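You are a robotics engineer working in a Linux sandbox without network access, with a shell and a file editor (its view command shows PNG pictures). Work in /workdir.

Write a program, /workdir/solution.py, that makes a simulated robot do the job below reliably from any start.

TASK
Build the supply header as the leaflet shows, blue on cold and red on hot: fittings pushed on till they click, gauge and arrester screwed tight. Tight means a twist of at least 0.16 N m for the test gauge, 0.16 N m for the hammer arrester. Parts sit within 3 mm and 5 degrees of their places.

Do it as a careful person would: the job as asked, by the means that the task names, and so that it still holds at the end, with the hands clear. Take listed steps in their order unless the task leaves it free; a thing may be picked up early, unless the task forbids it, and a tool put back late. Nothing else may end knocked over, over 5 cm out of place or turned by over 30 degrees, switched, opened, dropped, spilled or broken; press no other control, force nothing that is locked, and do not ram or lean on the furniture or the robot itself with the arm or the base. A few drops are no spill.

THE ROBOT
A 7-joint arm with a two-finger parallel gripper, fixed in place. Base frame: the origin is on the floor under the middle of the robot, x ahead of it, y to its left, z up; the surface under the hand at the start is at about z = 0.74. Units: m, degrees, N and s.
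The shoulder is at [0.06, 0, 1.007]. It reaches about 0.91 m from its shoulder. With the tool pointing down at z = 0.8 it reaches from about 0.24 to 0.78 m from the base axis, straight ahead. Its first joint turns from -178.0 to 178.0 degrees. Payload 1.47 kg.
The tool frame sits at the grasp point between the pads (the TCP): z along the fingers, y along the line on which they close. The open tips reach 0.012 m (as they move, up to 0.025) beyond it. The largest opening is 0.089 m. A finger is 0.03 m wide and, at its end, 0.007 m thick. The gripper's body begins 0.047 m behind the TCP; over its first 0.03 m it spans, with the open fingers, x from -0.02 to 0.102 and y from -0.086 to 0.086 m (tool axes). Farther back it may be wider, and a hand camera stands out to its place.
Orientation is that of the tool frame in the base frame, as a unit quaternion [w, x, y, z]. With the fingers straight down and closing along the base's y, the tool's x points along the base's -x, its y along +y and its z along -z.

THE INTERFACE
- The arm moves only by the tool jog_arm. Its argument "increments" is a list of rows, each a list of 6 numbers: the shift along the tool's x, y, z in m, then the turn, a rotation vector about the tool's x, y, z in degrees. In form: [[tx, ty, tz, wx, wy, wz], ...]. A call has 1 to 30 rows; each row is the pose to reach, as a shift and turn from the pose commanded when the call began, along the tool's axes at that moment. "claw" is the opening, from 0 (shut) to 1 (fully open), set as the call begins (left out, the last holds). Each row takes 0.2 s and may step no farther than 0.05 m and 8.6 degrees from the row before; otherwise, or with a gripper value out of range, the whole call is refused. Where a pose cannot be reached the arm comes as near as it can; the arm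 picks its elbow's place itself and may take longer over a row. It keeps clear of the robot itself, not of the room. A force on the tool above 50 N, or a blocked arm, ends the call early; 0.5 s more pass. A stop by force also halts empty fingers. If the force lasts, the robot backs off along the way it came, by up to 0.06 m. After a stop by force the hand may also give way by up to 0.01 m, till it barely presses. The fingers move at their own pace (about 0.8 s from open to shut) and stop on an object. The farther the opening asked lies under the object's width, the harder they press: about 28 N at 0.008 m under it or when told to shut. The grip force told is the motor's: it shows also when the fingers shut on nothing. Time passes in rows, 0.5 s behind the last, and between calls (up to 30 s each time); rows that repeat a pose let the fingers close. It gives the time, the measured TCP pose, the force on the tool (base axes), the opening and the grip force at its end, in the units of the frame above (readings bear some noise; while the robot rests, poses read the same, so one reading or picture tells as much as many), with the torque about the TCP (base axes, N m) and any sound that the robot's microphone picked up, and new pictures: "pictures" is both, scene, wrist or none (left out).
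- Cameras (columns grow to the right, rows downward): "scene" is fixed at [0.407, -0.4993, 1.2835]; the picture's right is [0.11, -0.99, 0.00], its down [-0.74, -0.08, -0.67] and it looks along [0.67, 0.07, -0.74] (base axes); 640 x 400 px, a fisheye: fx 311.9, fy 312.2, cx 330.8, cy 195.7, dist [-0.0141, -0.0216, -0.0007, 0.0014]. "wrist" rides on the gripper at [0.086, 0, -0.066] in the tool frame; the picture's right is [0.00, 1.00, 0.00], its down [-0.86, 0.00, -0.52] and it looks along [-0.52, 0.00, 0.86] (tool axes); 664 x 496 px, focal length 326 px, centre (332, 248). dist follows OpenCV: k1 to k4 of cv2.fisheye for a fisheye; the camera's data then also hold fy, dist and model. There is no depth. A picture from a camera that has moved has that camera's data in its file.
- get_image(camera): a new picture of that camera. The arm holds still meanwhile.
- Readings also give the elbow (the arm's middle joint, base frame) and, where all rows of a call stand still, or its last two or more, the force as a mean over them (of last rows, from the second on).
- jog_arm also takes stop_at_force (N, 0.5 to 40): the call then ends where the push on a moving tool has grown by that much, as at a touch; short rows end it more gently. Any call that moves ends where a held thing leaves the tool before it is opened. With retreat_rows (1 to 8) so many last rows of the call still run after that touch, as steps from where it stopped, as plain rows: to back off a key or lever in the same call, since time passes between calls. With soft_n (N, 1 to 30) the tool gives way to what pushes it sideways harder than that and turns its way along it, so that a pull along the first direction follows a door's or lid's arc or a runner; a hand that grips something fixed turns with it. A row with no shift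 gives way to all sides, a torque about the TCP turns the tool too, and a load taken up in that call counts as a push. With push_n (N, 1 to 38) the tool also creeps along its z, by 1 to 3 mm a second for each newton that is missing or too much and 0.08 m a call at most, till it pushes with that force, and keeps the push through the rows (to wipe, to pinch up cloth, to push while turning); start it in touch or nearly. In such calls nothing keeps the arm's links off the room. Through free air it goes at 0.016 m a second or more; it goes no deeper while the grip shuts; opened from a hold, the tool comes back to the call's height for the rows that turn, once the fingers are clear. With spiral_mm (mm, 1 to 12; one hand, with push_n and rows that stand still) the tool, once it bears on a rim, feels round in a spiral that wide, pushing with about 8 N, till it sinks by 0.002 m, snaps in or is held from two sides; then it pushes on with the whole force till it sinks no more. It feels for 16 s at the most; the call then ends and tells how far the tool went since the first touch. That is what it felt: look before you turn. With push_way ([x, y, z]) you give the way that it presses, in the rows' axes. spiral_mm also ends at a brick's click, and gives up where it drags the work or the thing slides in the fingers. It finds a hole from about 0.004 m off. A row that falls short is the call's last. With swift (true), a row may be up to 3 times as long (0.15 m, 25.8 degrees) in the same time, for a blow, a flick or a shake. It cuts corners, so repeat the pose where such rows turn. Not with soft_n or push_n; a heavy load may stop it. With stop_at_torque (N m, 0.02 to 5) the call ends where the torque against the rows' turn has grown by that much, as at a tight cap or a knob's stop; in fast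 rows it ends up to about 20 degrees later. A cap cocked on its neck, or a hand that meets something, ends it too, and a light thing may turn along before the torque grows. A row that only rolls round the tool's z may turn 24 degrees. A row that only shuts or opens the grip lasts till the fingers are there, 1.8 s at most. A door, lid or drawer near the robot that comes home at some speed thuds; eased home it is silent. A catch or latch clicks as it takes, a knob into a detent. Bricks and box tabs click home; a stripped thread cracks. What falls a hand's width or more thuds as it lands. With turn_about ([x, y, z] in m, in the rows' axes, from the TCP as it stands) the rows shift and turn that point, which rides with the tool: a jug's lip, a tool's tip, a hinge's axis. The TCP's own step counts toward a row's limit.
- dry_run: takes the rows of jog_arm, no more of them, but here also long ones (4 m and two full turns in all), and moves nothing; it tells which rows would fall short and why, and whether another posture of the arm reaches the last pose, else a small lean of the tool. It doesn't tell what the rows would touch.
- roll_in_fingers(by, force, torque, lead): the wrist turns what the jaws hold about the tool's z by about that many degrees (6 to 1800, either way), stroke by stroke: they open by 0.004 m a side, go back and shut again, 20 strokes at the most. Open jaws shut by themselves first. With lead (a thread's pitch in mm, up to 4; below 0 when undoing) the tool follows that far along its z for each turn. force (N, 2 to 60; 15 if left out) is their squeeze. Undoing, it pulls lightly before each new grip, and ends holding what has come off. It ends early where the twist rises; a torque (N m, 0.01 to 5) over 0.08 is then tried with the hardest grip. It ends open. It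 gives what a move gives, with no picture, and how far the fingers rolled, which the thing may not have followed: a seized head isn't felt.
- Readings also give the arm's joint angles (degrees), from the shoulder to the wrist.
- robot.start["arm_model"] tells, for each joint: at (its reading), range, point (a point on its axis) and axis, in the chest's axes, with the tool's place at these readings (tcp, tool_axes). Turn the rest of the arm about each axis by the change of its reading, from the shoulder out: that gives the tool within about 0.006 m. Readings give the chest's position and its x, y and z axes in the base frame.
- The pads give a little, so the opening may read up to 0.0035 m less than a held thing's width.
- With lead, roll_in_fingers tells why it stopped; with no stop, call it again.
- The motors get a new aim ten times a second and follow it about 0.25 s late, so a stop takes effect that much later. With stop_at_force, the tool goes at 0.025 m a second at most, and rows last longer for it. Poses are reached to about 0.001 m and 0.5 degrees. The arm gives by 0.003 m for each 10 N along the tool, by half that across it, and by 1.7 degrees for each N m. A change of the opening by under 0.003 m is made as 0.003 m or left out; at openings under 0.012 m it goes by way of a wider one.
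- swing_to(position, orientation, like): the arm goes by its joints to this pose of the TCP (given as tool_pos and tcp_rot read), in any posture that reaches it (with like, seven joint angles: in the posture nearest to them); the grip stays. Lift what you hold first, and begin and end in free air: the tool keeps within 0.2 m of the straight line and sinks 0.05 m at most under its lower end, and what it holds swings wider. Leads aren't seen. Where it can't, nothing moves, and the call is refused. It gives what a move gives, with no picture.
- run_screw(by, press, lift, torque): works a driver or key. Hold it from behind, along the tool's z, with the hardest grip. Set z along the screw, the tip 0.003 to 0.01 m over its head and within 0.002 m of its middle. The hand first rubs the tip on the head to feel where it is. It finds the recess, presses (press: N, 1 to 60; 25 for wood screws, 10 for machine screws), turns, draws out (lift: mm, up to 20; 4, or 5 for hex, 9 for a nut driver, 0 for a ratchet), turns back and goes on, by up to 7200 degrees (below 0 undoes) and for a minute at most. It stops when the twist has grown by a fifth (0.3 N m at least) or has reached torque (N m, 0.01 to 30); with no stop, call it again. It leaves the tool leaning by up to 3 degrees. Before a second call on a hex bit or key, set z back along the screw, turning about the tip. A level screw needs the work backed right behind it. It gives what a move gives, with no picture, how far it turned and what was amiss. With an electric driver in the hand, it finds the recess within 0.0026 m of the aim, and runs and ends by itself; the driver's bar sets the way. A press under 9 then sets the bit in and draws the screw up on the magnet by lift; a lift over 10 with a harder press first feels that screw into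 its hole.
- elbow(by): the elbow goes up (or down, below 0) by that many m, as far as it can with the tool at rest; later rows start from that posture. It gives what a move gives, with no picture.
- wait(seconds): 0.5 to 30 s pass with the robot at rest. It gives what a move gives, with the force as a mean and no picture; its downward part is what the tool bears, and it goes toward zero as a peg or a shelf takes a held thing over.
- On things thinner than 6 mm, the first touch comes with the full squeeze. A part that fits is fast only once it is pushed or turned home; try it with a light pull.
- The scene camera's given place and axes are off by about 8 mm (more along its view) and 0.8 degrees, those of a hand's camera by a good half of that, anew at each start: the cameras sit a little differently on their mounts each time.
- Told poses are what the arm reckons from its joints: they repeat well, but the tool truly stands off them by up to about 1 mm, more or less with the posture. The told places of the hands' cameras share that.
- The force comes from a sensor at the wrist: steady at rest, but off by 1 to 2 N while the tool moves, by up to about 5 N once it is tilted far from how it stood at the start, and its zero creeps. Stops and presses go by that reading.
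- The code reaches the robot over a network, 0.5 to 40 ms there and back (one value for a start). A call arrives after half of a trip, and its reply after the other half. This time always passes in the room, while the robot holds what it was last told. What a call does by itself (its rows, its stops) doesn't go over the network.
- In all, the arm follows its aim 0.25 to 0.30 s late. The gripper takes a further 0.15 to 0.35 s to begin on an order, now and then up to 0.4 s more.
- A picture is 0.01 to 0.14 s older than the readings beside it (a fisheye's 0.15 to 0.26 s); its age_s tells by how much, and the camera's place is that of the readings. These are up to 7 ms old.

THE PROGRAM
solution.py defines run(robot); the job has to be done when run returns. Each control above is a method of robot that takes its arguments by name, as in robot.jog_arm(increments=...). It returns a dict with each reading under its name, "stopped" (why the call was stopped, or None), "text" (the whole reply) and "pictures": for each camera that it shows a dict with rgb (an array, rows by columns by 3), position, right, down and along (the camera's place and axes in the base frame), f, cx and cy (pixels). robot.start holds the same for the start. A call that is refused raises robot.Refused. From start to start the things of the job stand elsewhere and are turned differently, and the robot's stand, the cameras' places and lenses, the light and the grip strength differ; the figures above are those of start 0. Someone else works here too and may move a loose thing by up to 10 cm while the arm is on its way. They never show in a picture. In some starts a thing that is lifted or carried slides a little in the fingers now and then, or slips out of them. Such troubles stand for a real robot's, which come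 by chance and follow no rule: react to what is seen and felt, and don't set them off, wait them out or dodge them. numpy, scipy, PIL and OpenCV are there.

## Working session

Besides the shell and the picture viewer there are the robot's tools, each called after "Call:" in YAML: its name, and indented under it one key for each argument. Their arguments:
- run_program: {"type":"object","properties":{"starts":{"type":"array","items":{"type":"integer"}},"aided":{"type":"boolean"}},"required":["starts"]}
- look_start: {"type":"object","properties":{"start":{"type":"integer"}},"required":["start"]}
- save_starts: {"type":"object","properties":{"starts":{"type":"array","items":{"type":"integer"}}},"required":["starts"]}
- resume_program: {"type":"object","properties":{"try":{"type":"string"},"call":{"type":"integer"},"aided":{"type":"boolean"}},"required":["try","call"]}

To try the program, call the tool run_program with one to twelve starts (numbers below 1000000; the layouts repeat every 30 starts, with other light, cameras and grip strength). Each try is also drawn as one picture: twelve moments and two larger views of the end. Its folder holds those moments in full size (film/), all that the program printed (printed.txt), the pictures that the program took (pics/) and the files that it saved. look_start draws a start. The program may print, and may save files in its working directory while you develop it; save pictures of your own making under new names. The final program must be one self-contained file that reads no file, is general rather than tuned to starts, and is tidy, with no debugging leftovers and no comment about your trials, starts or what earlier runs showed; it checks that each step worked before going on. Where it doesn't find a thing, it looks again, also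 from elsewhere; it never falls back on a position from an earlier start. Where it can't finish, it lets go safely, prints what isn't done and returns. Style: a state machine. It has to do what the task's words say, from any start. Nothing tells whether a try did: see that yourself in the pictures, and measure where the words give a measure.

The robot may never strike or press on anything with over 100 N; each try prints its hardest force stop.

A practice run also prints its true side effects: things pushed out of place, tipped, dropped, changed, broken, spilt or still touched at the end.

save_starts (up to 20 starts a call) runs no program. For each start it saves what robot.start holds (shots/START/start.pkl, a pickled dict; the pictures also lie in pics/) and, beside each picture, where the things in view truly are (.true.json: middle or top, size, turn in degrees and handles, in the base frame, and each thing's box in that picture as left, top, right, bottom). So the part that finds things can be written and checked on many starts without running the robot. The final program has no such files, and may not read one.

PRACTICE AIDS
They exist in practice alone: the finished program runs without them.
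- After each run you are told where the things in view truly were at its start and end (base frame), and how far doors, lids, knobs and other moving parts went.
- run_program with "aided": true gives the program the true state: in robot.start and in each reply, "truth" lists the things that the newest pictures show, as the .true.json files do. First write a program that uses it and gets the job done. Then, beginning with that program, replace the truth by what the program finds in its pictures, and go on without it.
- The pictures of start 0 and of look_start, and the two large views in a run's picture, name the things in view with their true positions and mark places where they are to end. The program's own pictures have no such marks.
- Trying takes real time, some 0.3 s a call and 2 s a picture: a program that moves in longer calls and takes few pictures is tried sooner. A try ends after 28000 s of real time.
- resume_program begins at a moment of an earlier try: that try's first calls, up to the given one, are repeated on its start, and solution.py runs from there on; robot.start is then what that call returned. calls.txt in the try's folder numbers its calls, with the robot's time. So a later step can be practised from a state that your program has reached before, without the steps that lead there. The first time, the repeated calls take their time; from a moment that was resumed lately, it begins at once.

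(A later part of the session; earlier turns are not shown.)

```bash
cd /workdir; cat src/40_vision.py
```

```text
# ---------------------------------------------------------------- seeing

# Colours relative to the table's grey: log red/green, log blue/green, their spread along and
# across that hue, log brightness and its spread.
SHADES = ((GREY, 0.001, 0.00, 0.06, 0.06, -0.08, 0.25), (DARK, 0.03, -0.03, 0.12, 0.12, -1.2, 0.40),
          (WHITE, 0.02, -0.04, 0.065, 0.06, 0.75, 0.25), (BRASS, 0.25, -0.76, 0.18, 0.07, 0.35, 0.60),
          (BRASS, 0.00, -0.30, 0.10, 0.05, 0.80, 0.15), (COPPER, 0.60, -0.47, 0.18, 0.07, 0.20, 0.60),
          (RED, 1.00, -0.10, 0.25, 0.10, 0.40, 0.50), (BLUE, -0.36, 0.53, 0.20, 0.12, 0.25, 0.50),
          (WOOD, 0.165, -0.25, 0.06, 0.05, 0.25, 0.35))
HAND_ROWS = 12       # the lowest rows of a picture show the hand's own body


class Picture:
    """A wrist picture with the chance of each colour at each pixel."""

    def __init__(self, shot, tool, opening, mount, around):
        self.rgb = np.asarray(shot["rgb"])
        self.focal, self.centre = shot["f"], np.array([shot["cx"], shot["cy"]]) - 0.5
        self.size = np.array(self.rgb.shape[1::-1])
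        self.told = shift(shot["position"])
        self.told[:3, :3] = Rotation.from_matrix(np.c_[shot["right"], shot["down"], shot["along"]]).as_matrix()
        self.camera, self.tool = self.told @ mount, tool
        self.fingers, self.fans = fingers(opening).at(tool).painted(ANY), {}
        self.chances = self.classify(self.render(around + self.fingers, 8)[0] == GREY)
        self.colours = self.chances.argmax(0).astype(np.uint8)

    def classify(self, on_table):
        logs = np.log(cv2.GaussianBlur(self.rgb.astype(np.float32), (0, 0), 0.6) + 4)
        sample = logs[on_table & (np.ptp(logs, axis=2) < 0.35) & (logs.max(2) > 3.5)]
        logs = logs - np.median(sample if len(sample) > 2000 else logs.reshape(-1, 3), axis=0)
        red, blue, bright = logs[..., 0] - logs[..., 1], logs[..., 2] - logs[..., 1], logs.max(2)
        chances = np.zeros((ANY, *bright.shape), np.float32)
        for colour, a, b, along, across, level, spread in SHADES:
            hue = (a * a + b * b) ** 0.5
            misfit = (((red * a + blue * b) / hue - hue) / along) ** 2 + ((blue * a - red * b) / hue / across) ** 2
            misfit += ((bright - level) / spread) ** 2
            chances[colour] += (1 + misfit / 12) ** -7.5 / (along * across * spread)
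        return (chances / chances.sum(0)).astype(np.float16)

    def project(self, points, camera=None):
        seen = carry(inverse(self.camera if camera is None else camera), points)
        return self.centre + self.focal * seen[..., :2] / np.maximum(seen[..., 2:], 1e-3)

    def rays(self, pixels, camera=None):
        camera = self.camera if camera is None else camera
        return unit(np.c_[(pixels - self.centre) / self.focal, np.ones(len(pixels))]) @ camera[:3, :3].T

    def frames(self, pixels, border=0):
        return ((pixels >= border) & (pixels <= self.size - 1 - border)).all(-1)

    def render(self, solid, step=2):
        """The colour (-1: none) and distance that this solid alone would give each pixel."""
        if step not in self.fans:
            rows, columns = (np.arange(0, n, step) + (step - 1) / 2 for n in self.size[::-1])
            self.fans[step] = self.rays(grid(rows, columns)[:, ::-1]).reshape(len(rows), len(columns), 3)
        depth, piece = solid.cast(place_of(self.camera), self.fans[step].reshape(-1, 3))
        return [cv2.resize(image.astype(np.float32).reshape(self.fans[step].shape[:2]), tuple(self.size),
                           interpolation=cv2.INTER_NEAREST)
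                for image in (np.where(piece < 0, -1, solid.colour[piece]), np.minimum(depth, 9))]

    def sample(self, image, pixels):
        image, pixels = image.astype(np.float32), pixels.astype(np.float32)
        return cv2.remap(image, pixels[..., 0], pixels[..., 1], cv2.INTER_LINEAR, borderMode=cv2.BORDER_REPLICATE)

    def edges(self, camera, solid, others, reach):
        """Looks for the solid's outline within reach pixels of where it should be. Gives the outline
        points that were found, their normals and places in the picture, and how many were tried."""
        eye, scene = place_of(camera), solid + others + self.fingers
        spacing = 4 * norm(place_of(solid.frame) - eye).min() / self.focal
        points, ways, pieces = solid.outline(eye, spacing)
        pixels = self.project(points, camera)
        normals = unit(self.project(points + 0.1 * MM * ways, camera) - pixels)[:, ::-1] * [1, -1]
        keep = self.frames(pixels, reach + 4)
        points, pixels, normals, pieces = points[keep], pixels[keep], normals[keep], pieces[keep]
        probes = pixels + np.array([-2.5, -0.3, 0.3, 2.5])[:, None, None] * normals
        depth, piece = (a.reshape(4, -1) for a in scene.cast(eye, self.rays(probes.reshape(-1, 2), camera)))
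        colour = np.where(piece < 0, ANY, scene.colour[piece])
        flip = piece[2] == pieces
        normals[flip], colour[:, flip], depth[:, flip] = -normals[flip], colour[::-1, flip], depth[::-1, flip]
        keep = ((piece[1] == pieces) != flip) & (colour[0] == colour[1]) & (colour[2] == colour[3])
        keep &= (colour[1] != colour[2]) & (colour[1] != ANY) & (depth[2] > norm(points - eye) - 4 * MM)
        points, pixels, normals, inner, outer = (a[keep] for a in (points, pixels, normals, colour[1], colour[2]))
        if not len(points):
            return points, normals, pixels, 0
        offsets, each = np.arange(-reach - 3, reach + 3.1, 0.5), np.arange(len(points))
        lines = pixels[:, None] + offsets[:, None] * normals[:, None]
        chances = np.array([self.sample(chance, lines) for chance in self.chances])
        own, beyond = chances[inner, each], chances[np.minimum(outer, WOOD), each]
        plain_beyond = np.isin(outer, (GREY, DARK, WHITE, ANY)) & (inner > WHITE) | (inner == WHITE) & (outer == DARK)
        plain_own = (inner == WHITE) & (outer > WHITE) & (outer < ANY) | (inner == DARK) & (outer == WHITE)
        own, beyond = np.where(plain_own[:, None], 1 - beyond, own), np.where(plain_beyond[:, None], 1 - own, beyond)
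        total = np.cumsum(own - beyond, axis=1)
        drop = (total[:, 5:-7] + total[:, 6:-6] - total[:, :-12] - total[:, 12:]) / 11
        best = (drop - 0.1 * abs(offsets[6:-6]) / reach).argmax(1)
        pixels = pixels + offsets[6:-6][best, None] * normals
        pixels = pixels + self.edge_offset(pixels, normals)[:, None] * normals
        keep = drop[each, best] > 0.45
        return points[keep], normals[keep], pixels[keep], len(points)

    def edge_offset(self, pixels, normals):
        """Where along the normals the inner colour has half given way to the outer one. A change of
        hue counts for more than one of brightness, as round things are shaded towards their outline."""
        offsets = np.arange(-3, 3.1, 0.5)
        line = self.sample(self.rgb, pixels[:, None] + offsets[:, None] * normals[:, None])
        inner, outer = line[:, :2].mean(1), line[:, -2:].mean(1)
        change = outer - inner
        change -= 0.9 * unit(inner) * (change * unit(inner)).sum(1, keepdims=True)
        share = ((line[:, 2:-2] - inner[:, None]) * change[:, None]).sum(2)
        share /= np.maximum(((outer - inner) * change).sum(1, keepdims=True), 1e-6)
        return 2.25 - 0.5 * np.clip(share, -0.2, 1.2).sum(1)


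def fit_outlines(pictures, shape, arrange, spread, others, reaches, trust=np.inf):
    """Finds the numbers, each within about its spread of zero, for which a shape shows as in picture i
    with the poses of camera and shape that arrange(numbers, i) gives. As their errors go together, all
    outline points count as no more than trust of them. Gives the numbers and the share that is matched."""
    numbers, spread = np.zeros(len(spread)), np.asarray(spread, float)

    def misses(numbers):
        layouts = [arrange(numbers, i) for i in range(len(pictures))]
        return np.concatenate([((picture.project(points, inverse(pose) @ camera) - pixels) * normals).sum(1)
                               for picture, (camera, pose), (points, normals, pixels, _)
                               in zip(pictures, layouts, found)])

    for reach in reaches:
        found = []
        for i, picture in enumerate(pictures):
            camera, pose = arrange(numbers, i)
            points, *rest = picture.edges(camera, shape.at(pose), others, reach)
            found.append((carry(inverse(pose), points), *rest))
        miss = misses(numbers)
        slopes = np.array([(misses(numbers + 0.01 * row) - miss) / 0.01 for row in np.diag(spread)]).T
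        step = np.zeros(len(spread))
        for width in np.geomspace(reach, max(0.5, reach / 5), 8):
            weighted = slopes.T / (1 + ((miss + slopes @ step) / width) ** 2) / 2 / max(1, len(miss) / trust)
            step = -np.linalg.solve(weighted @ slopes + np.eye(len(spread)), weighted @ miss + numbers / spread)
        numbers = numbers + step * spread
    return numbers, (abs(misses(numbers)) < 1.2).sum() / max(10, sum(tried for *_, tried in found))


class Evidence:
    """How much each pixel of a picture speaks for (to 1) or against (to -1) a new thing of each
    colour. Pixels that the known things account for say nothing."""

    def __init__(self, picture, known):
        self.picture, self.depth = picture, np.full(picture.colours.shape, 9, np.float32)
        chances = picture.chances.astype(np.float32)
        against = chances * np.array([1, 0.6, 0.5, 0.5, 0.5, 0.5, 0.5, 1], np.float32)[:, None, None]
        chances[DARK] += 0.85 * chances[GREY]        # well lit, a dark thing is as grey as the table
        self.support = np.zeros((ANY + 1, *self.depth.shape), np.float16)
        self.support[:ANY] = chances + against - against.sum(0)
        self.support[:, -HAND_ROWS:] = 0
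        self.discount(known + picture.fingers)

    def discount(self, solid):
        expected, depth = self.picture.render(solid)
        self.depth = np.minimum(self.depth, depth)
        for colour in {*solid.colour} - {GREY}:
            near = cv2.dilate((expected == colour).astype(np.uint8), np.ones((7, 7))) > 0
            rows, columns = np.nonzero(near if colour == ANY else near & (self.picture.colours == colour))
            self.support[WOOD if colour == WOOD else slice(None), rows, columns] = 0

    def rate(self, skin, poses):
        """For each pose: the area of the skin that the picture bears out less the area that it
        belies, and the area on which the picture has a say."""
        picture, (places, normals, colours) = self.picture, skin
        score, say = np.zeros((2, len(poses)))
        middles = carry(poses, places.mean(0)[None])[:, 0]
        framed = np.flatnonzero(picture.frames(picture.project(middles), -2000 * np.ptp(places, axis=0).max()))
        for some in np.array_split(framed, 1 + len(framed) * len(places) // 50000) if len(framed) else ():
            seen = (inverse(picture.camera) @ poses[some]).astype(np.float32)
            x, y, z = np.moveaxis(seen[:, :3] @ np.c_[places, np.ones(len(places))].T.astype(np.float32), 1, 0)
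            eyes, far = -np.einsum("nij,ni->nj", seen[:, :3, :3], seen[:, :3, 3]), np.sqrt(x * x + y * y + z * z)
            area = np.maximum(eyes @ normals.T - (places * normals).sum(1), 0) / far
            scale = picture.focal / np.maximum(z, 1e-3)
            u, v = ((a * scale + centre + 0.5).astype(int) for a, centre in zip((x, y), picture.centre))
            inside = (u > 0) & (u < picture.size[0]) & (v > 0) & (v < picture.size[1])
            pixel = (v * picture.size[0] + u) * inside
            shown = inside & (far < self.depth.take(pixel) + 0.004)
            value = area * shown * self.support.take(pixel + colours * self.depth.size)
            score[some], say[some] = value.sum(1), abs(value).sum(1)
        return np.array([score, say])

    def spots(self, colour, height):
        """Where the rays through the pixels of this colour pass this height."""
        thick = cv2.erode((self.support[colour] > 0.3).astype(np.uint8), np.ones((3, 3)))
        rays = self.picture.rays(2 * np.argwhere(thick[::2, ::2])[:, ::-1])
        rays, eye = rays[rays[:, 2] < -0.4], place_of(self.picture.camera)
        return eye + rays * (height - eye[2]) / rays[:, 2:]


class Search:
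    """Looks for things in some pictures by what the known things leave unexplained."""

    def __init__(self, pictures, known):
        self.known, self.views = known, [Evidence(picture, known) for picture in pictures]

    def discount(self, solid):
        for view in self.views:
            view.discount(solid)

    def rate(self, skin, poses):
        return sum(view.rate(skin, poses) for view in self.views)

    def bareness(self, part):
        """The share of a part's place at which the pictures show nothing but the table."""
        places, normals, colours = part.kind.fine_skin
        score, say = self.rate((places, normals, np.full_like(colours, GREY)), part.pose[None])[:, 0]
        return (score + say) / 2 / max(say, 1.2 * part.kind.length * part.kind.radius)

    def spots(self, colour, height, pitch):
        """Places on a grid at which something of this colour shows at this height, at z = 0."""
        places = np.concatenate([view.spots(colour, height) for view in self.views])
        cells = np.unique(np.round(places / pitch) @ [1, 1j, 0]) * pitch
        return np.c_[cells.real, cells.imag, np.zeros(len(cells))]

    def climb(self, skin, pose, steps, rounds=4):
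        """Improves a pose by ever smaller steps: shifts and turns about its middle, in base axes."""
        steps = np.asarray(steps, float)
        moves = nudge(grid(*[(0, -step, step) if step else (0,) for step in steps]))
        for _ in range(rounds):
            middle = shift(carry(pose, skin[0].mean(0)[None])[0])
            for _ in range(3):
                poses = middle @ moves @ inverse(middle) @ pose
                best = self.rate(skin, poses)[0].argmax()
                pose = poses[best]
                if best == 0:
                    break
            steps = steps / 2
            moves = nudge(grid(*[(0, -step, step) if step else (0,) for step in steps]))
        return pose

    def best_of(self, shape, spacing, poses, steps):
        """The best pose of a large thing near one of these, and how well it is borne out (-1 to 1)."""
        skin = shape.skin(spacing)
        if not len(poses):
            return np.eye(4), -1.0
        rough = [values[::max(1, len(skin[0]) // 250)] for values in skin]
        scores = self.rate(rough, poses)[0]
        poses = np.array([self.climb(skin, poses[i], steps) for i in np.argsort(-scores)[:4]])
        score, say = self.rate(skin, poses)
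        best = score.argmax()
        return poses[best], score[best] / max(say[best], 0.25 * norm(skin[1]).sum() / 2)

    def candidates(self, kind, floor):
        """Likely resting poses of this kind of part. floor() gives the height over the table on which
        a part would rest at each place, NaN where none can."""
        for poses in kind.resting_poses():
            spots = self.spots(kind.colour, Part(kind, poses[0]).middle[2], 0.006)
            spots[:, 2] = floor(spots)
            spots = spots[np.isfinite(spots[:, 2])]
            poses = all_products(shift(spots), poses).reshape(len(spots), len(poses), 4, 4)
            score, say = self.rate(kind.skin, poses.reshape(-1, 4, 4)).reshape(2, *poses.shape[:2])
            score[score < 0.15 * say + 0.02 * kind.length * kind.radius] = 0
            while score.any():
                spot, way = np.unravel_index(score.argmax(), score.shape)
                score[norm(spots - spots[spot]) < 0.02] = 0
                yield Part(kind, self.climb(kind.fine_skin, poses[spot, way], [0.003, 0.003, 0, 0, 0, 6], 3))

    def parts(self, floor):
        """The parts in view, found one after the other by how much each explains."""
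        found, left = [], [part for kind in KINDS for part in self.candidates(kind, floor)]
        ratings = [self.rate(part.kind.fine_skin, part.pose[None])[:, 0] for part in left]
        while left:
            best = np.argmax([score * (1 - 0.0008 * part.tilt) for part, (score, _) in zip(left, ratings)])
            part, (score, say) = left.pop(best), ratings.pop(best)
            if score > 0.33 * say and score > 0.6 * part.kind.length * part.kind.radius:
                found.append(part)
                self.discount(part.solid)
                for i, other in enumerate(left):
                    if part.solid.distance(other.middle) < other.kind.radius * 0.7:
                        ratings[i] = np.zeros(2)
                    elif norm(other.middle - part.middle) < 0.15 and ratings[i][0] > 0:
                        again = self.rate(other.kind.fine_skin, other.pose[None])[:, 0]
                        ratings[i] = again * (again[0] > 0.5 * ratings[i][0])
        return found

    def blobs(self, colour, region):
        """The places in free space at which the pictures agree best on something of this colour."""
        heights = TABLE_Z + np.arange(0.01, 0.12, 0.008)
        places = np.concatenate([self.spots(colour, height, 0.006) + height * Z for height in heights])
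        places = places[region(places) & (self.known.distance(places) > 0.003)]
        score = self.rate(rod(-7, 7, 7, colour).skin(0.007), shift(places))[0] * (1 + TABLE_Z - places[:, 2])
        for _ in range(3):
            if score.max(initial=0) > 50 * MM * MM:
                place = places[score.argmax()]
                score[norm(places - place) < 0.03] = 0
                yield place

    def tumbled(self, kind, place):
        """The poses, of all that there are, in which a part of this kind best fits a blob at this place."""
        ways = turn(Z, 137.5 * np.arange(120)) @ turn(X, np.degrees(np.arccos(np.linspace(0.99, -0.99, 120))))
        ways = all_products(ways, turn(Z, np.arange(0, 360, 45 if kind.lever else 360)))
        seeds = shift(place) @ all_products(ways, shift(np.outer([-0.2, -0.5, -0.8], kind.length * Z)))
        for pose in seeds[np.argsort(-self.rate(kind.skin, seeds)[0])[:6]]:
            for size in (1, 0.7, 0.5, 0.3):
                for steps in np.kron(np.diag([0.004, 12]), np.ones(3)):
                    pose = self.climb(kind.skin if size > 0.6 else kind.fine_skin, pose, size * steps, 1)
            yield Part(kind, pose)

    def stray(self, weights, region, floor):
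        """The part, resting on something in any pose, that the pictures bear out best; None if none will
        do. weights tells how likely each kind is, region() whether places are to be looked at."""
        colours = {BRASS, *(kind.colour for kind in weights)}
        blobs = {colour: list(self.blobs(colour, region)) for colour in colours}
        best, most = None, 0
        for kind, weight in weights.items():
            resting = list(self.candidates(kind, lambda spots: np.where(region(spots), floor(spots), np.nan)))
            places = [place for colour in {kind.colour, BRASS} for place in blobs[colour]]
            for part in resting + [part for place in places for part in self.tumbled(kind, place)]:
                score, say = self.rate(kind.fine_skin, part.pose[None])[:, 0]
                merit = score * weight * (1.08 if part in resting else 1)
                if (merit > most and score > max(0.4 * say, 0.5 * kind.length * kind.radius)
                        and -0.005 < self.known.distance(carry(part.pose, kind.fine_skin[0])).min() < 0.009):
                    best, most = part, merit
        return best
```

```bash
cd /workdir; cat src/45_scene.py src/30_things.py
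```

```text
# ---------------------------------------------------------------- what is known of the table

def flat(numbers):
    """A step on the table: two shifts and a turn."""
    return nudge([numbers[0], numbers[1], 0, 0, 0, numbers[2]])


def fit_outline(pictures, shape, pose_at, spread, others, reaches, trust=np.inf):
    """As fit_outlines, for cameras whose poses are known."""
    return fit_outlines(pictures, shape, lambda numbers, i: (pictures[i].camera, pose_at(numbers)),
                        spread, others, reaches, trust)


def fit_on_table(pictures, shape, pose, others, reaches):
    """Slides and turns a thing till its outline fits. Gives its pose and the share that is matched."""
    middle = shift(place_of(shape.at(pose).frame).mean(0))

    def moved(numbers):
        return middle @ flat(numbers) @ inverse(middle) @ pose

    numbers, match = fit_outline(pictures, shape, moved, [0.01, 0.01, 5], others, reaches)
    return moved(numbers), match


def fit_freely(pictures, part, others):
    """Fits a part's outline in views from several sides. If it is then about upright or level,
    or about on the table, it is taken to be exactly so."""
    kind, middle = part.kind, shift(part.middle)

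    def moved(numbers):
        return middle @ nudge(numbers) @ inverse(middle) @ part.pose

    numbers, _ = fit_outline(pictures, kind.shape, moved, [0.004] * 3 + [10] * 3, others, (5, 3, 2, 2))
    fitted = Part(kind, moved(numbers))
    trace("free", numbers, fitted.middle, fitted.tilt)
    square = 90 * round(fitted.tilt / 90)
    facing = turn(Z, heading(fitted.pose[:3, 2]) + 90)
    roll = heading((inverse(facing @ turn(X, fitted.tilt)) @ fitted.pose)[:3, 0]) if kind.lever else 0
    pose = (shift(fitted.middle) @ facing @ turn(X, square if abs(fitted.tilt - square) < 7 else fitted.tilt)
            @ turn(Z, roll) @ shift(0, 0, -kind.length / 2))
    over_table = carry(pose, kind.finest_skin[0])[:, 2].min() - TABLE_Z
    return Part(kind, shift(0, 0, -over_table if over_table < 0.003 else 0) @ pose)


def ring_shows(pictures, tail):
    """How much darker than its surroundings a tail is where its ring should be."""
    axis, total = carry(tail.pose, np.outer(np.arange(0.015, 0.029, 0.0005), Z)), 0
    for picture in pictures:
        facing = np.cross(np.cross(tail.pose[:3, 2], place_of(picture.camera) - axis), tail.pose[:3, 2])
        line = picture.sample(picture.rgb, picture.project(axis + tail.kind.radius * unit(facing))[None])[0].max(1)
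        total += 1 - line.min() / (min(line[0], line[-1]) + 1)
    return total


def fit_in_hand(picture, kind, grip, others):
    """Finds how a part sits between the pads: near the given grip, unless it plainly has slid."""
    pads = shift(0, 0, 0.012)

    def fit(start, play):
        def held(numbers):
            x, y, z, swing, roll = numbers
            return pads @ nudge([x, y, z, 0, swing, 0]) @ inverse(pads) @ start @ turn(Z, roll)

        numbers, match = fit_outline([picture], kind.shape, lambda numbers: picture.tool @ held(numbers),
                                     [play * MM, 0.7 * MM, play * 2 * MM, play * 1.5, 4 if kind.lever else 0.001],
                                     others, (12, 8, 5, 3, 2), 40)
        trace("fits", match, step_of(held(numbers) @ grip))
        return inverse(held(numbers)), match

    near, near_match = fit(inverse(grip), 1)
    if near_match > 0.5:
        return near
    slides = grid(np.arange(-7, 8) * 0.003, [0], np.arange(-4, 14) * 0.003, [0], np.arange(-30, 31, 6), [0])
    poses = pads @ nudge(slides) @ inverse(grip @ pads)
    score, say = Search([picture], others).rate(kind.fine_skin, picture.tool @ poses)
    far, far_match = fit(poses[(2 * score - say).argmax()], 4)
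    return far if far_match > near_match + 0.15 else near


class Scene:
    """The board, what stands round it, the loose parts and the mounted ones."""

    def __init__(self):
        self.mount = np.eye(4)       # how the camera sits off its told place
        self.board = None
        self.table = TABLE
        self.props = []              # leaflet and racks
        self.loose, self.mounted = [], []
        self.misses = []             # poses of the tool at which a grip has failed

    def fixtures(self):
        return union(self.table, *([] if self.board is None else [BOARD.at(self.board)]), *self.props,
                     *[part.solid for part in self.mounted])

    def solid(self, without=None):
        return union(self.fixtures(), *[part.solid for part in self.loose if part is not without])

    def nearest(self, place, kind=None, within=0.13):
        parts = [part for part in self.loose if kind in (None, part.kind) and norm(part.middle - place) < within]
        return min(parts, key=lambda part: norm(part.middle - place), default=None)

    def missing(self):
        """The kinds of the parts that are still needed but not known to be anywhere."""
        needed, known = [seat.kind for seat in SEATS[len(self.mounted):]], [part.kind for part in self.loose]
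        return [kind for kind in KINDS for _ in range(needed.count(kind) - known.count(kind))]

    def on_worktop(self, places):
        x, y, _ = carry(inverse(self.board), places).T
        return (x > -0.36) & (x < 0.33) & (abs(y) < 0.585) & (norm((places - SHOULDER)[:, :2]) < 0.91)

    def floor(self, places):
        """The height over the table on which a part would rest at each place; NaN where there's no room."""
        low = places * [1, 1, 0] + (TABLE_Z + 0.010) * Z
        heights = np.where(BOARD.at(self.board).distance(low) < 0, PLATE_TOP, 0)
        for rack in self.props[1:]:
            heights[rack.distance(low) < 0] = RACK_FLOOR
        room = self.solid().distance(low + 0.015 * Z) > 0.004
        return np.where(self.on_worktop(places) & room, heights, np.nan)

    def find_board(self, picture):
        search = Search([picture], TABLE)
        spots = search.spots(COPPER, TABLE_Z + 0.04, 0.02)
        spots = spots[abs(norm(spots) - 0.6) < 0.3] + TABLE_Z * Z
        poses = all_products(shift(spots), turn(Z, np.arange(0, 360, 15.0)) @ shift(0.04, 0, 0))
        pose, _ = search.best_of(BOARD, 0.008, poses, [0.01, 0.01, 0, 0, 0, 5])
        pose, rating = search.best_of(BOARD, 0.008, pose @ turn(Z, [0, 180]), [0.004, 0.004, 0, 0, 0, 2])
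        if rating > 0.18:
            pose, match = fit_on_table([picture], BOARD, pose, TABLE, (12, 8, 4, 2))
            if match > 0.3:
                self.board, self.table = pose, WORKTOP.at(pose)
        return self.board is not None

    def calibrate(self, pictures):
        """Finds the board's pose and the camera's mount together, from views of it from all sides."""
        def arrange(numbers, i):
            camera = pictures[i].told @ self.mount @ nudge(numbers[:6]) @ nudge(numbers[9 + 6 * i:15 + 6 * i])
            return camera, self.board @ flat(numbers[6:9])

        spread = [0.004] * 3 + [0.6] * 3 + [0.008, 0.008, 2] + ([0.0004] * 3 + [0.04] * 3) * len(pictures)
        numbers, match = fit_outlines(pictures, BOARD, arrange, spread, TABLE, (14, 8, 4, 2, 2))
        if match > 0.6:
            self.mount, self.board = self.mount @ nudge(numbers[:6]), self.board @ flat(numbers[6:9])
            self.table = WORKTOP.at(self.board)
        return match > 0.6

    def find_props(self, pictures):
        """Finds the leaflet behind the board, and the two racks."""
        self.props = []
        search = Search(pictures, self.fixtures())
        steps = grid(np.arange(0.12, 0.34, 0.02), np.arange(-0.3, 0.3, 0.03), [0], [0], [0], np.arange(-32, 33, 8))
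        pose, rating = search.best_of(LEAFLET, 0.012, self.board @ nudge(steps), [0.01, 0.015, 0, 0, 0, 4])
        if rating < 0.15:
            return False
        self.props.append(LEAFLET.at(fit_on_table(pictures, LEAFLET, pose, TABLE, (12, 6, 3))[0]).painted(ANY))
        search.discount(self.props[0])
        for _ in range(2):
            spots = search.spots(WOOD, TABLE_Z + 0.017, 0.015)
            spots = spots[self.on_worktop(spots)] + TABLE_Z * Z
            poses = all_products(shift(spots), turn(Z, np.arange(0, 180, 15.0)))
            pose, rating = search.best_of(RACK, 0.008, poses, [0.008, 0.008, 0, 0, 0, 5])
            if rating < 0.15:
                return False
            self.props.append(RACK.at(fit_on_table(pictures, RACK, pose, TABLE, (6, 3))[0]))
            search.discount(self.props[-1])
        return True

    def find_parts(self, pictures):
        """Finds the loose parts that rest in the usual ways."""
        self.loose = Search(pictures, self.fixtures()).parts(self.floor)

    def find_stray(self, pictures, near):
        """Looks for one more part near a place, in any pose, and most likely of a kind that is missing."""
        weights = {seat.kind: 1 if seat.kind in self.missing() else 0.7 for seat in SEATS[len(self.mounted):]}
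        part = Search(pictures, self.solid()).stray(weights, lambda at: norm((at - near)[:, :2]) < 0.06, self.floor)
        part = part and fit_freely(pictures, part, self.solid())
        if part and part.kind in (BLUE_TAIL, RED_TAIL):
            turned = Part(part.kind, part.pose @ shift(0, 0, part.kind.length) @ turn(X, 180))
            trace("ring", ring_shows(pictures, part), ring_shows(pictures, turned))
            return max(part, turned, key=lambda tail: ring_shows(pictures, tail) + 0.2 * tail.pose[2, 2])
        return part

    def forget(self, pictures):
        """Drops the loose parts in whose places the pictures show the bare table."""
        search = Search(pictures, self.fixtures())
        self.loose = [part for part in self.loose if not pictures or search.bareness(part) < 0.75]

    def confirm(self, picture, part):
        """Fits a loose part to a picture taken from near by, and drops it if it isn't there."""
        others = self.solid(part)
        part.pose, match = fit_on_table([picture], part.kind.shape, part.pose, others, (14, 8, 4, 2))
        score, say = Search([picture], others).rate(part.kind.fine_skin, part.pose[None])[:, 0]
        trace("confirm", match, score / max(say, 1e-9))
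        if match < 0.35 and score < 0.6 * say:
            self.loose.remove(part)
        self.forget([picture])


# ---------------------------------------------------------------- the things of the job
# A part's frame lies in the middle of its lower end, z up its axis, a valve's lever towards x.
# The board's frame lies on the table under its middle, x from the hot pipe to the cold one.

def valve_shape(colour):
    lever = union(*[rod(25.5, 57.8, 4.2, colour).at(shift(22.8 * MM, y * MM, 0)) for y in (-3.3, 3.3)],
                  box((18.7, 26.9), (-3.3, 3.3), (25.6, 57.7), colour, exact=False))
    return union(rod(0, 4, 11.8, WHITE), rod(4, 14.5, 12.65, BRASS), rod(14.5, 47.5, 12.3, BRASS, exact=False),
                 rod(47.5, 57.8, 12.65, BRASS), rod(57.8, 62, 11.5, colour), rod(-0.1, 62.1, 8.5, ANY, exact=False),
                 rod(12, 20, 4, BRASS, exact=False).at(shift(0, 0, 31 * MM) @ turn(Y, 90)), lever)


def tail_shape(colour):
    return union(rod(0, 21, 7.8, colour), rod(21, 23.5, 7.8, DARK, exact=False), rod(23.5, 79.2, 7.8, colour))


CAP = union(rod(0, 3.6, 11.9, WHITE), rod(3.6, 17, 12.55, BRASS), rod(17, 22, 12.55, BRASS, 11.5),
            rod(22, 25.7, 11.5, BRASS), rod(25.7, 27.7, 11.5, BRASS, 9.8), rod(-0.1, 1, 8.5, ANY, exact=False))
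ARRESTER = union(rod(0, 16, 14.3, BRASS, exact=False), rod(16, 24, 12.1, COPPER, 13.9), rod(24, 50, 13.9, COPPER),
                 rod(50, 76, 14.6, WHITE), rod(76, 90.5, 13.9, COPPER), rod(90.5, 100, 13.9, COPPER, 10.7))
GAUGE = union(rod(0, 26.4, 11, BRASS, exact=False), rod(26.4, 47.5, 24.7, DARK), rod(47, 47.7, 22.6, WHITE))


def manifold(colour, side):
    """One pipe with its clamps and outlets; the other is the same, turned end for end."""
    lying = shift(0, 0, 32 * MM) @ turn(X, -90)
    pipe = union(rod(-147, 147, 14.3, COPPER), rod(147, 162, 15.3, COPPER), rod(-162, -147, 15.3, COPPER),
                 rod(162, 171, 13, BRASS, exact=False), rod(171, 178, 10, BRASS, exact=False)).at(lying)
    stub = union(rod(40, 50, 10, COPPER), rod(50, 79.5, 8, COPPER))
    stud = union(rod(36, 60, 12 - side, BRASS, exact=False), rod(60, 71.5, 8.4 - 1.9 * side, BRASS))
    return union(pipe, stud.at(shift(0, -120 * MM * side, 0)),
                 *[stub.at(shift(0, y * MM * side, 0)) for y in (115, 40, -35)],
                 *[box((-20, 20), (y - 7, y + 7), (12, 52), colour, exact=False) for y in (-77.5, 77.5)],
                 box((27 * side, 43 * side), (-25, 25), (12, 12.2), colour)).at(shift(40 * MM * side, 0, 0))


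BOARD = union(box((-88, 88), (-175, 175), (0, 12), WOOD), manifold(BLUE, 1), manifold(RED, -1))
RACK = box((-25, 25), (-75, 75), (0, 17), WOOD)
PLATE_TOP, RACK_FLOOR = 0.012, 0.005
LEAFLET = box((0, 4), (-210, 210), (0, 300), WHITE).at(turn(Y, 30))
TABLE = box((-3000, 3000), (-3000, 3000), (-50, 0), GREY, exact=False).at(shift(0, 0, TABLE_Z))
WORKTOP = union(box((-370, 420), (-595, 595), (-50, 0), GREY, exact=False),
                box((-3000, 3000), (-3000, 3000), (-50, -1), ANY, exact=False),
                box((440, 500), (-1500, 1500), (0, 700), ANY, exact=False))

CAMERA = shift(0.0865, 0, -0.0655) @ turn(Y, -31) @ turn(Z, 90)
FULL_OPENING = 0.089


def tip_reach(opening):
    """How far the finger tips stand beyond the TCP; they swing on links 55 mm long."""
    return np.sqrt(0.055 ** 2 - (opening / 2 - 0.009) ** 2) - 0.030


def fingers(opening):
    finger = union(box((-15, 15), (0, 7), (-16, 0), DARK), box((-15, 15), (0, 10), (-44, -16), DARK),
                   box((-15, 15), (2, 18), (-52, -44), DARK), box((-16, 16), (4, 41), (-76, -52), DARK))
    finger = finger.at(shift(0, opening / 2, tip_reach(opening)))
    return finger + finger.at(turn(Z, 180))


@dataclass(eq=False)
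class Kind:
    name: str
    shape: Solid
    length: float
    radius: float
    colour: int              # what shows most of it
    span: tuple              # the stretch of its axis that the fingers can hold
    lever: float = 0.0       # how far the lever stands out beyond the body
    lead: float = 0.0        # pitch in mm if it is screwed on

    def __post_init__(self):
        self.skin = self.shape.skin(self.radius / 1.6)
        self.fine_skin = self.shape.skin(self.radius / 4)
        self.finest_skin = self.shape.skin(self.radius / 8)

    def resting_poses(self):
        """The ways it can rest on the table, with its middle over the origin; the usual ones first."""
        spins = turn(Z, np.arange(0, 360, 15.0))
        ends = spins if self.lever else spins[:1]
        middle = shift(0, 0, -self.length / 2)
        standing = shift(0, 0, TABLE_Z + self.length / 2) @ ends
        lying = shift(0, 0, TABLE_Z + self.radius) @ spins @ turn(X, 90)
        rolls = (-11, 191) if self.lever else (0,)
        return [standing @ middle, *[lying @ turn(Z, roll) @ middle for roll in rolls],
                standing @ turn(X, 180) @ middle]


END_CAP = Kind("end cap", CAP, 0.028, 0.013, BRASS, (0.004, 0.027))
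TEST_GAUGE = Kind("test gauge", GAUGE, 0.048, 0.025, WHITE, (0.026, 0.048), lead=1.8)
HAMMER_ARRESTER = Kind("hammer arrester", ARRESTER, 0.102, 0.0145, COPPER, (0.016, 0.094), lead=1.8)
BLUE_VALVE = Kind("blue valve", valve_shape(BLUE), 0.062, 0.013, BRASS, (0.023, 0.058), lever=0.014)
RED_VALVE = Kind("red valve", valve_shape(RED), 0.062, 0.013, BRASS, (0.023, 0.058), lever=0.014)
BLUE_TAIL = Kind("blue tail", tail_shape(BLUE), 0.080, 0.008, BLUE, (0.024, 0.080))
RED_TAIL = Kind("red tail", tail_shape(RED), 0.080, 0.008, RED, (0.024, 0.080))
KINDS = (END_CAP, TEST_GAUGE, HAMMER_ARRESTER, BLUE_VALVE, RED_VALVE, BLUE_TAIL, RED_TAIL)


@dataclass(eq=False)
class Part:
    kind: Kind
    pose: np.ndarray

    @property
    def solid(self):
        return self.kind.shape.at(self.pose)

    @property
    def middle(self):
        return place_of(self.pose) + self.pose[:3, 2] * self.kind.length / 2

    @property
    def tilt(self):
        return angle_between(self.pose[:3, 2], Z)

    @property
    def lies(self):
        return 45 < self.tilt < 135

    def change_from(self, earlier):
        """The slide and turn on the table that take an earlier pose of this part to its present one."""
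        axis = 2 if self.lies else 0
        spin = heading(self.pose[:3, axis]) - heading(earlier.pose[:3, axis]) if self.lies or self.kind.lever else 0
        return shift(self.middle) @ turn(Z, spin) @ shift(-earlier.middle)


@dataclass
class Seat:
    """Where a part is to end: the place of its lower end on the board, in mm."""
    kind: Kind
    place: tuple
    depth: float = 0.018     # how far it goes down from the rim that it first meets

    def pose(self, board):
        return board @ shift(np.array(self.place) * MM) @ turn(Z, 180)


OUTLETS = (((40, 115), BLUE_VALVE, BLUE_TAIL), ((40, 40), BLUE_VALVE, BLUE_TAIL),
           ((-40, -115), RED_VALVE, RED_TAIL), ((-40, -40), RED_VALVE, RED_TAIL))
SEATS = (Seat(HAMMER_ARRESTER, (-40, 120, 62), 0.010), Seat(TEST_GAUGE, (40, -120, 62), 0.010),
         Seat(END_CAP, (40, -35, 62)), Seat(END_CAP, (-40, 35, 62)),
         *[Seat(valve, (*at, 62)) for at, valve, _ in OUTLETS],
         *[Seat(tail, (*at, 104), 0.020) for at, _, tail in OUTLETS],
         *[Seat(END_CAP, (*at, 164), 0.020) for at, _, _ in OUTLETS])
```

```bash
cd /workdir; cat src/55_plan.py
```

```text
# ---------------------------------------------------------------- choosing grips

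SLACK = 0.012        # how much wider than a part the jaws open to take it or let it go
STAND_OFF = 0.07     # how far back from a grip the hand looks at the part
SPINS = turn(Z, np.arange(0, 360, 15.0))


@dataclass
class Grips:
    """Ways to hold a part: the tool's pose in the part's frame, the width between the pads, and what
    speaks against each. Once rated for a part where it is, also the tool's pose and opening there."""
    pose: np.ndarray
    width: np.ndarray
    cost: np.ndarray
    tool: np.ndarray
    opening: np.ndarray

    def only(self, which):
        return Grips(*(field[which] for field in vars(self).values()))


@cache
def side_grips(kind, tilt_step=15):
    """Grips with the pads on a part's sides, the tool leaning by any angle to its axis."""
    low, high = kind.span
    side, tilt, across, height = grid((0, 90, 180, 270) if kind.lever else (0,), np.arange(-180, 180, tilt_step),
                                      np.arange(-4, 5) * 0.0025, np.arange(low - 0.006, high + 0.012, 0.005)).T
    lever = kind.lever * (side % 180 > 0)
    width = 2 * kind.radius + lever
    tips = shift(np.c_[lever / 2, 0 * lever, height]) @ turn(Z, side) @ shift(np.outer(across, X))
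    tips = tips @ turn(Y, tilt) @ DOWNWARD
    poses = tips @ shift(np.outer(-tip_reach(width), Z))
    heights = np.arange(low, high, MM)
    x, _, z = np.moveaxis(carry(inverse(tips), np.outer(heights, Z)), -1, 0)
    margin = 0.002 if kind.radius > 0.01 else 0.001
    on_pad = (abs(x) < 0.015 - margin) & (z < -margin) & (z > -0.034)
    held = on_pad.sum(1) * MM
    middle, aside = ((on_pad * values).sum(1) * MM / np.maximum(held, MM) for values in (heights, x))
    cost = 0.8 * np.maximum(1 - held / min(high - low, 0.024), 0) + 3 * middle + 40 * abs(aside)
    cost += 20 * (kind.lever - lever) + 8 * abs(middle - kind.length / 2) * abs(np.sin(np.radians(tilt)))
    grips = Grips(poses, width, cost, poses, width + SLACK).only(held > 0.007)
    fits = kind.shape.distance(carry(grips.pose, HAND_POINTS), 0.01).min(1) > 0.008
    return grips.only(fits & (carry(inverse(grips.pose), kind.skin[0])[..., 2].min(1) > -0.038))


@cache
def end_grips(kind):
    """Grips with the pads on a part's two ends."""
    across, depth = grid(np.arange(-3, 4) * 0.004, (0.009, 0.005, 0.001, -0.003)).T
    spins = all_products(turn(Z, np.arange(0, 360, 7.5)), turn(X, [90, -90]))
    poses = shift(0, 0, kind.length / 2) @ all_products(
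        spins, shift(np.c_[across, 0 * depth, depth - tip_reach(kind.length)]))
    width, cost = np.full(len(poses), kind.length), np.tile(1 + 30 * abs(across) - 40 * depth, len(spins))
    return Grips(poses, width, cost, poses, np.minimum(width + SLACK, FULL_OPENING)).only(width < FULL_OPENING - 0.008)


def lean(tools):
    return angle_between(tools[..., :3, 2], -Z)


def rate_tools(tools, widths, openings, solid, room=0.005):
    """What speaks against having the hand at each of these poses round a part; inf where it can't be."""
    costs, sizes = np.full(len(tools), np.inf), np.broadcast_to(np.c_[widths, openings], (len(tools), 2))
    for width, opening in np.unique(sizes, axis=0):
        points = finger_points(opening) + (tip_reach(width) - tip_reach(opening)) * Z
        some = np.flatnonzero((sizes == (width, opening)).all(1) & (lean(tools) < 62))
        some = some[carry(tools[some], points)[..., 2].min(1, initial=9) > TABLE_Z + 1.8 * MM]
        fingers_gap = solid.only(solid.colour != GREY).distance(carry(tools[some], points), 0.012).min(1)
        some, fingers_gap = some[fingers_gap > 1.5 * MM], fingers_gap[fingers_gap > 1.5 * MM]
        joints = solve(tools[some])
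        some, fingers_gap, joints = (a[np.isfinite(joints[:, 0])] for a in (some, fingers_gap, joints))
        backed, body_gap = solve(tools[some] @ shift(0, 0, -STAND_OFF)), arm_gap(solid, joints, 0.025)
        cost = np.maximum(strain(joints), strain(backed)) + (1 - fingers_gap / 0.012) ** 2 + (1 - body_gap / 0.025) ** 2
        costs[some] = np.where(np.isfinite(cost) & (body_gap > room), cost, np.inf)
    return costs


def placed(grips, part, spins, slant=0.3):
    """These grips, spun about the part's axis in each way that leaves the jaws no more than this off level."""
    grips = grips.only(np.repeat(np.arange(len(grips.cost)), len(spins)))
    grips.pose = np.tile(spins, (len(grips.cost) // len(spins), 1, 1)) @ grips.pose
    grips.tool = part.pose @ grips.pose
    grips.cost = grips.cost + (lean(grips.tool) / 90) ** 2 + 2 * abs(grips.tool[:, 2, 1])
    return grips.only(abs(grips.tool[:, 2, 1]) < slant)


def square_grips(part, tilt_step=15, most_lean=50, slant=0.3):
    level = (heading(part.pose[2]) + 45) % 90 - 45
    spins = SPINS if not part.kind.lever else turn(Z, [0.0, level] if part.lies else [0.0])
    grips = placed(side_grips(part.kind, tilt_step), part, spins, 0.75 if part.kind.lever else slant)
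    return grips.only(lean(grips.tool) < most_lean)


def rough_grips(part):
    """Grips for fetching a part that can't be taken squarely: with slanting jaws, by its ends, or askew."""
    sets = [square_grips(part, 15, 62, 0.75)]
    for square in (placed(end_grips(part.kind), part, SPINS[:1]), square_grips(part, 7.5, 62)):
        pivots = shift(carry(square.tool, np.array([[0, 0, 0.015]]))[:, 0])
        for skew in (0, -10, 10, -20, 20, -30, 30):
            sets.append(Grips(square.pose, square.width, square.cost + abs(skew) / 25,
                              pivots @ turn(Z, skew) @ inverse(pivots) @ square.tool,
                              np.minimum(square.opening + abs(skew) * 0.0008, FULL_OPENING)))
    sets += [Grips(grips.pose, grips.width, grips.cost + 1.5, grips.tool, grips.opening - SLACK / 2) for grips in sets]
    return Grips(*map(np.concatenate, zip(*(vars(grips).values() for grips in sets))))


def awkwardness(part, grips):
    """What speaks against closing the jaws on a lying part: that its surface faces upward where they
    first meet it, so that they would ride up. inf if it does so much, or if they aren't clear of it."""
    places, normals, _ = part.kind.finest_skin
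    x, y, z = np.moveaxis(carry(inverse(grips.tool) @ part.pose, places), -1, 0)
    between = (abs(x) < 0.015) & (z < tip_reach(grips.width)[:, None])
    sides = np.where(between, [y, -y], -1)
    first = sides > sides.max(2, keepdims=True) - 0.4 * MM
    rise = (first @ (unit(normals) @ part.pose[2, :3]) / first.sum(2)).max(0).clip(0)
    return np.where((rise < 0.45) & (sides.max((0, 2)) < grips.opening / 2 - 0.002), 5 * rise ** 2, np.inf)


def usable(part, grips, solid, enough=400, room=0.005):
    """The best of these grips for which the hand has room and reach, and which won't ride up on the part."""
    grips = grips.only(np.argsort(grips.cost))
    extra = np.full(len(grips.cost), np.inf)
    for some in np.array_split(np.arange(len(extra)), 1 + len(extra) // 500):
        if np.isfinite(extra).sum() < enough:
            extra[some] = rate_tools(grips.tool[some], grips.width[some], grips.opening[some], solid, room)
            some = some[np.isfinite(extra[some]) & part.lies]
            extra[some] += awkwardness(part, grips.only(some))
    grips.cost = grips.cost + extra
    return grips.only(np.isfinite(extra))


@dataclass
class Move:
    """To take a part with this grip and bring it to this pose, on its seat or on the table."""
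    part: Part
    grip: Grips
    target: np.ndarray
    mounts: bool
    in_doubt: bool = False       # whether the part is to be looked at afresh once it is down


def best_move(part, grips, targets, solid, mounts=False):
    tools = (targets[:, None] @ grips.pose).reshape(-1, 4, 4)
    target, grip = grid(range(len(targets)), range(len(grips.cost))).astype(int).T
    costs = grips.cost[grip] + (lean(tools) / (35 if mounts else 70)) ** 2
    costs += (angle_between(tools[:, :3, 0], grips.tool[grip, :3, 0]) / 300) ** 2
    order = np.argsort(costs)
    order = order[lean(tools[order]) < 62]
    best, least = None, np.inf
    for some in np.array_split(order[:4000], 1 + len(order[:4000]) // 400):
        if len(some) and costs[some[0]] < least:
            widths = grips.width[grip[some]]
            total = costs[some] + rate_tools(tools[some], widths, widths + SLACK, solid)
            if total.min() < least:
                best, least = some[total.argmin()], total.min()
    return None if best is None else Move(part, grips.only(grip[best]), targets[target[best]], mounts)


def free_spots(scene, part):
    """Clear places in easy reach for putting a part down, the best first."""
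    spots = carry(scene.board, grid(np.arange(-0.28, 0.0, 0.02), np.arange(-0.5, 0.51, 0.02), [0]))
    spots = spots[abs(norm((spots - SHOULDER)[:, :2]) - 0.48) < 0.14]
    solid = scene.solid(part)
    solid = solid.only(place_of(solid.frame)[:, 2] > TABLE_Z)
    room = solid.distance(spots + 0.02 * Z, 0.12)
    merit = room - 0.12 * norm(spots - part.middle) - 0.2 * abs(norm((spots - SHOULDER)[:, :2]) - 0.5)
    merit[room < 0.05] = -np.inf
    for _ in range(4):
        if np.isfinite(merit.max()):
            spot = spots[merit.argmax()]
            merit[norm(spots - spot) < 0.1] = -np.inf
            yield spot * [1, 1, 0]


def tilt_of(grips):
    return angle_between(grips.pose[..., :3, 2], -Z)


def upending(grips):
    """The grips that leave the hand over the table and its camera on top when the part stands."""
    return grips.only((tilt_of(grips) < 62) & ((grips.pose[:, 2, 0] > 0) | (tilt_of(grips) < 32)))


def grounded(part):
    """The part's pose, the same way up, on the table at the origin and with its top towards -y."""
    foot = np.r_[part.middle[:2], carry(part.pose, part.kind.fine_skin[0])[:, 2].min() - TABLE_Z]
    return turn(Z, -90 - heading(part.pose[:3, 2])) @ shift(-foot) @ part.pose


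def shifting_move(part, grips, spot, solid):
    """The best move that puts a part down on a spot the same way up as it is."""
    return best_move(part, grips, shift(spot) @ SPINS @ grounded(part), solid)


def possible_moves(scene, part, seat):
    """Moves that bring a part nearer to its seat, or None for each that can't be made: to mount it,
    to stand it up in easy reach, to lay it so that it can be stood up, or just to fetch it."""
    kind, solid, spots = part.kind, scene.solid(part), list(free_spots(scene, part))
    standing, *lying, _ = kind.resting_poses()

    def promising(grips, room=0.005):
        for miss in scene.misses:
            unlike = norm(place_of(grips.tool - miss)) / 0.03 + norm((grips.tool - miss)[:, :3, 1:]).max(1) / 0.4
            grips.cost = grips.cost + np.maximum(1 - unlike, 0)
        return usable(part, grips, solid, room=room)

    grips = promising(upending(square_grips(part)))
    if seat and part.tilt < 10:
        fit = tilt_of(grips) < (1 if kind.lead else 46 if kind.radius < 0.01 or not is_far(part) else 16)
        fit &= (norm(grips.pose[:, :2, 3]) < 0.1 * MM) | (not kind.lead)
        targets = seat.pose(scene.board) @ (SPINS[:1] if kind.lever else SPINS)
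        yield best_move(part, grips.only(fit), targets, solid, True)
    for spot in spots:
        yield best_move(part, grips, shift(spot) @ SPINS @ standing[0], solid)
    grips = square_grips(part)
    grips = promising(grips.only(part.lies | (abs(tilt_of(grips) - 90) < 62)))
    level = shift(0, 0, TABLE_Z + kind.radius) @ turn(X, 90) @ turn(Z, [0, 180]) @ shift(0, 0, -kind.length / 2)
    lying = np.array([*level, *[poses[0] for poses in lying], *[grounded(part)] * bool(part.lies)])
    for spot in spots if len(grips.cost) else ():
        for away in (0, -30, 30, -60, 60, -90, 90):
            way = shift(spot) @ turn(Z, heading(spot - SHOULDER) + 90 + away)
            move = best_move(part, grips, way @ lying, solid)
            laid = move and Part(kind, move.target)
            if laid and len(usable(laid, upending(square_grips(laid)), solid, 1).cost):
                move.in_doubt = abs(part.tilt - 90) > 7
                yield move
    grips = promising(rough_grips(part), 0.002)
    for spot in spots:
        yield shifting_move(part, grips, spot, solid)


def looking_pose(move, solid):
    """A pose just behind the grip from which the camera looks down on the part steeply, if it can."""
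    pads = move.grip.tool @ shift(0, 0, 0.015)
    tools = pads @ turn(Y, [0, 15, 30, 45]) @ shift(0, 0, -0.015 - STAND_OFF)
    slant = angle_between(place_of(tools @ CAMERA) - move.part.middle, Z)
    costs = rate_tools(tools, move.grip.opening, move.grip.opening, solid) + np.maximum(slant - 35, 0) / 10
    return tools[(costs + [0, 0.3, 0.6, 0.9]).argmin()]


def pose_over(valve, solid):
    """A pose from which the camera sees a standing valve with its lever straight behind it, or before it."""
    tools = all_products(turn(Y, [0, 15, 30]), turn(Z, [180, 0])) @ DOWNWARD @ shift(0, 0, -STAND_OFF)
    tools = valve.pose @ shift(0, 0, valve.kind.length) @ tools
    costs = rate_tools(tools, 0.06, 0.06, solid) + [0, 1, 0.3, 2, 0.6, 3]
    return tools[costs.argmin()] if np.isfinite(costs.min()) else None


def has_room(tool, opening, solid):
    joints = solve(tool[None])
    return (np.isfinite(joints[0, 0]) and arm_gap(solid, joints, 0.04)[0] > 0.02
            and solid.distance(carry(tool, finger_points(opening))).min() > 0.02)


def is_far(part):
    return norm((part.middle - SHOULDER)[:2]) > 0.63


def plan_move(scene, part, seat):
    return next(filter(None, possible_moves(scene, part, seat)), None)


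def gets_walled_in(scene, part):
    """Whether the header will be in the way of taking this part by the time that it is needed."""
    last = max(i for i, seat in enumerate(SEATS) if seat.kind is part.kind)
    header = [seat.kind.shape.at(seat.pose(scene.board)) for seat in SEATS[:last]]
    now, then = (usable(part, square_grips(part), union(scene.fixtures(), *more), 50).cost.min(initial=9)
                 for more in ([], header))
    return then > now + 0.7


def fingertip_pose(top, solid, near):
    """The tool's pose for pressing on a part's top with the shut fingers' tips, or their edge."""
    tilts = np.array([0, 10, -10, 20, -20, 30, -30])
    touches = turn(X, tilts) @ shift(np.c_[0 * tilts, 0.007 * np.sign(tilts), np.full(7, tip_reach(0))]) @ DOWNWARD
    tools = shift(top) @ all_products(SPINS, touches)
    costs = rate_tools(shift(0, 0, 0.015) @ tools, 0, 0, solid) + (lean(tools) / 20) ** 2
    costs += angle_between(tools[:, :3, 0], near[:3, 0]) / 600
    return tools[costs.argmin()] if np.isfinite(costs.min()) else None
```

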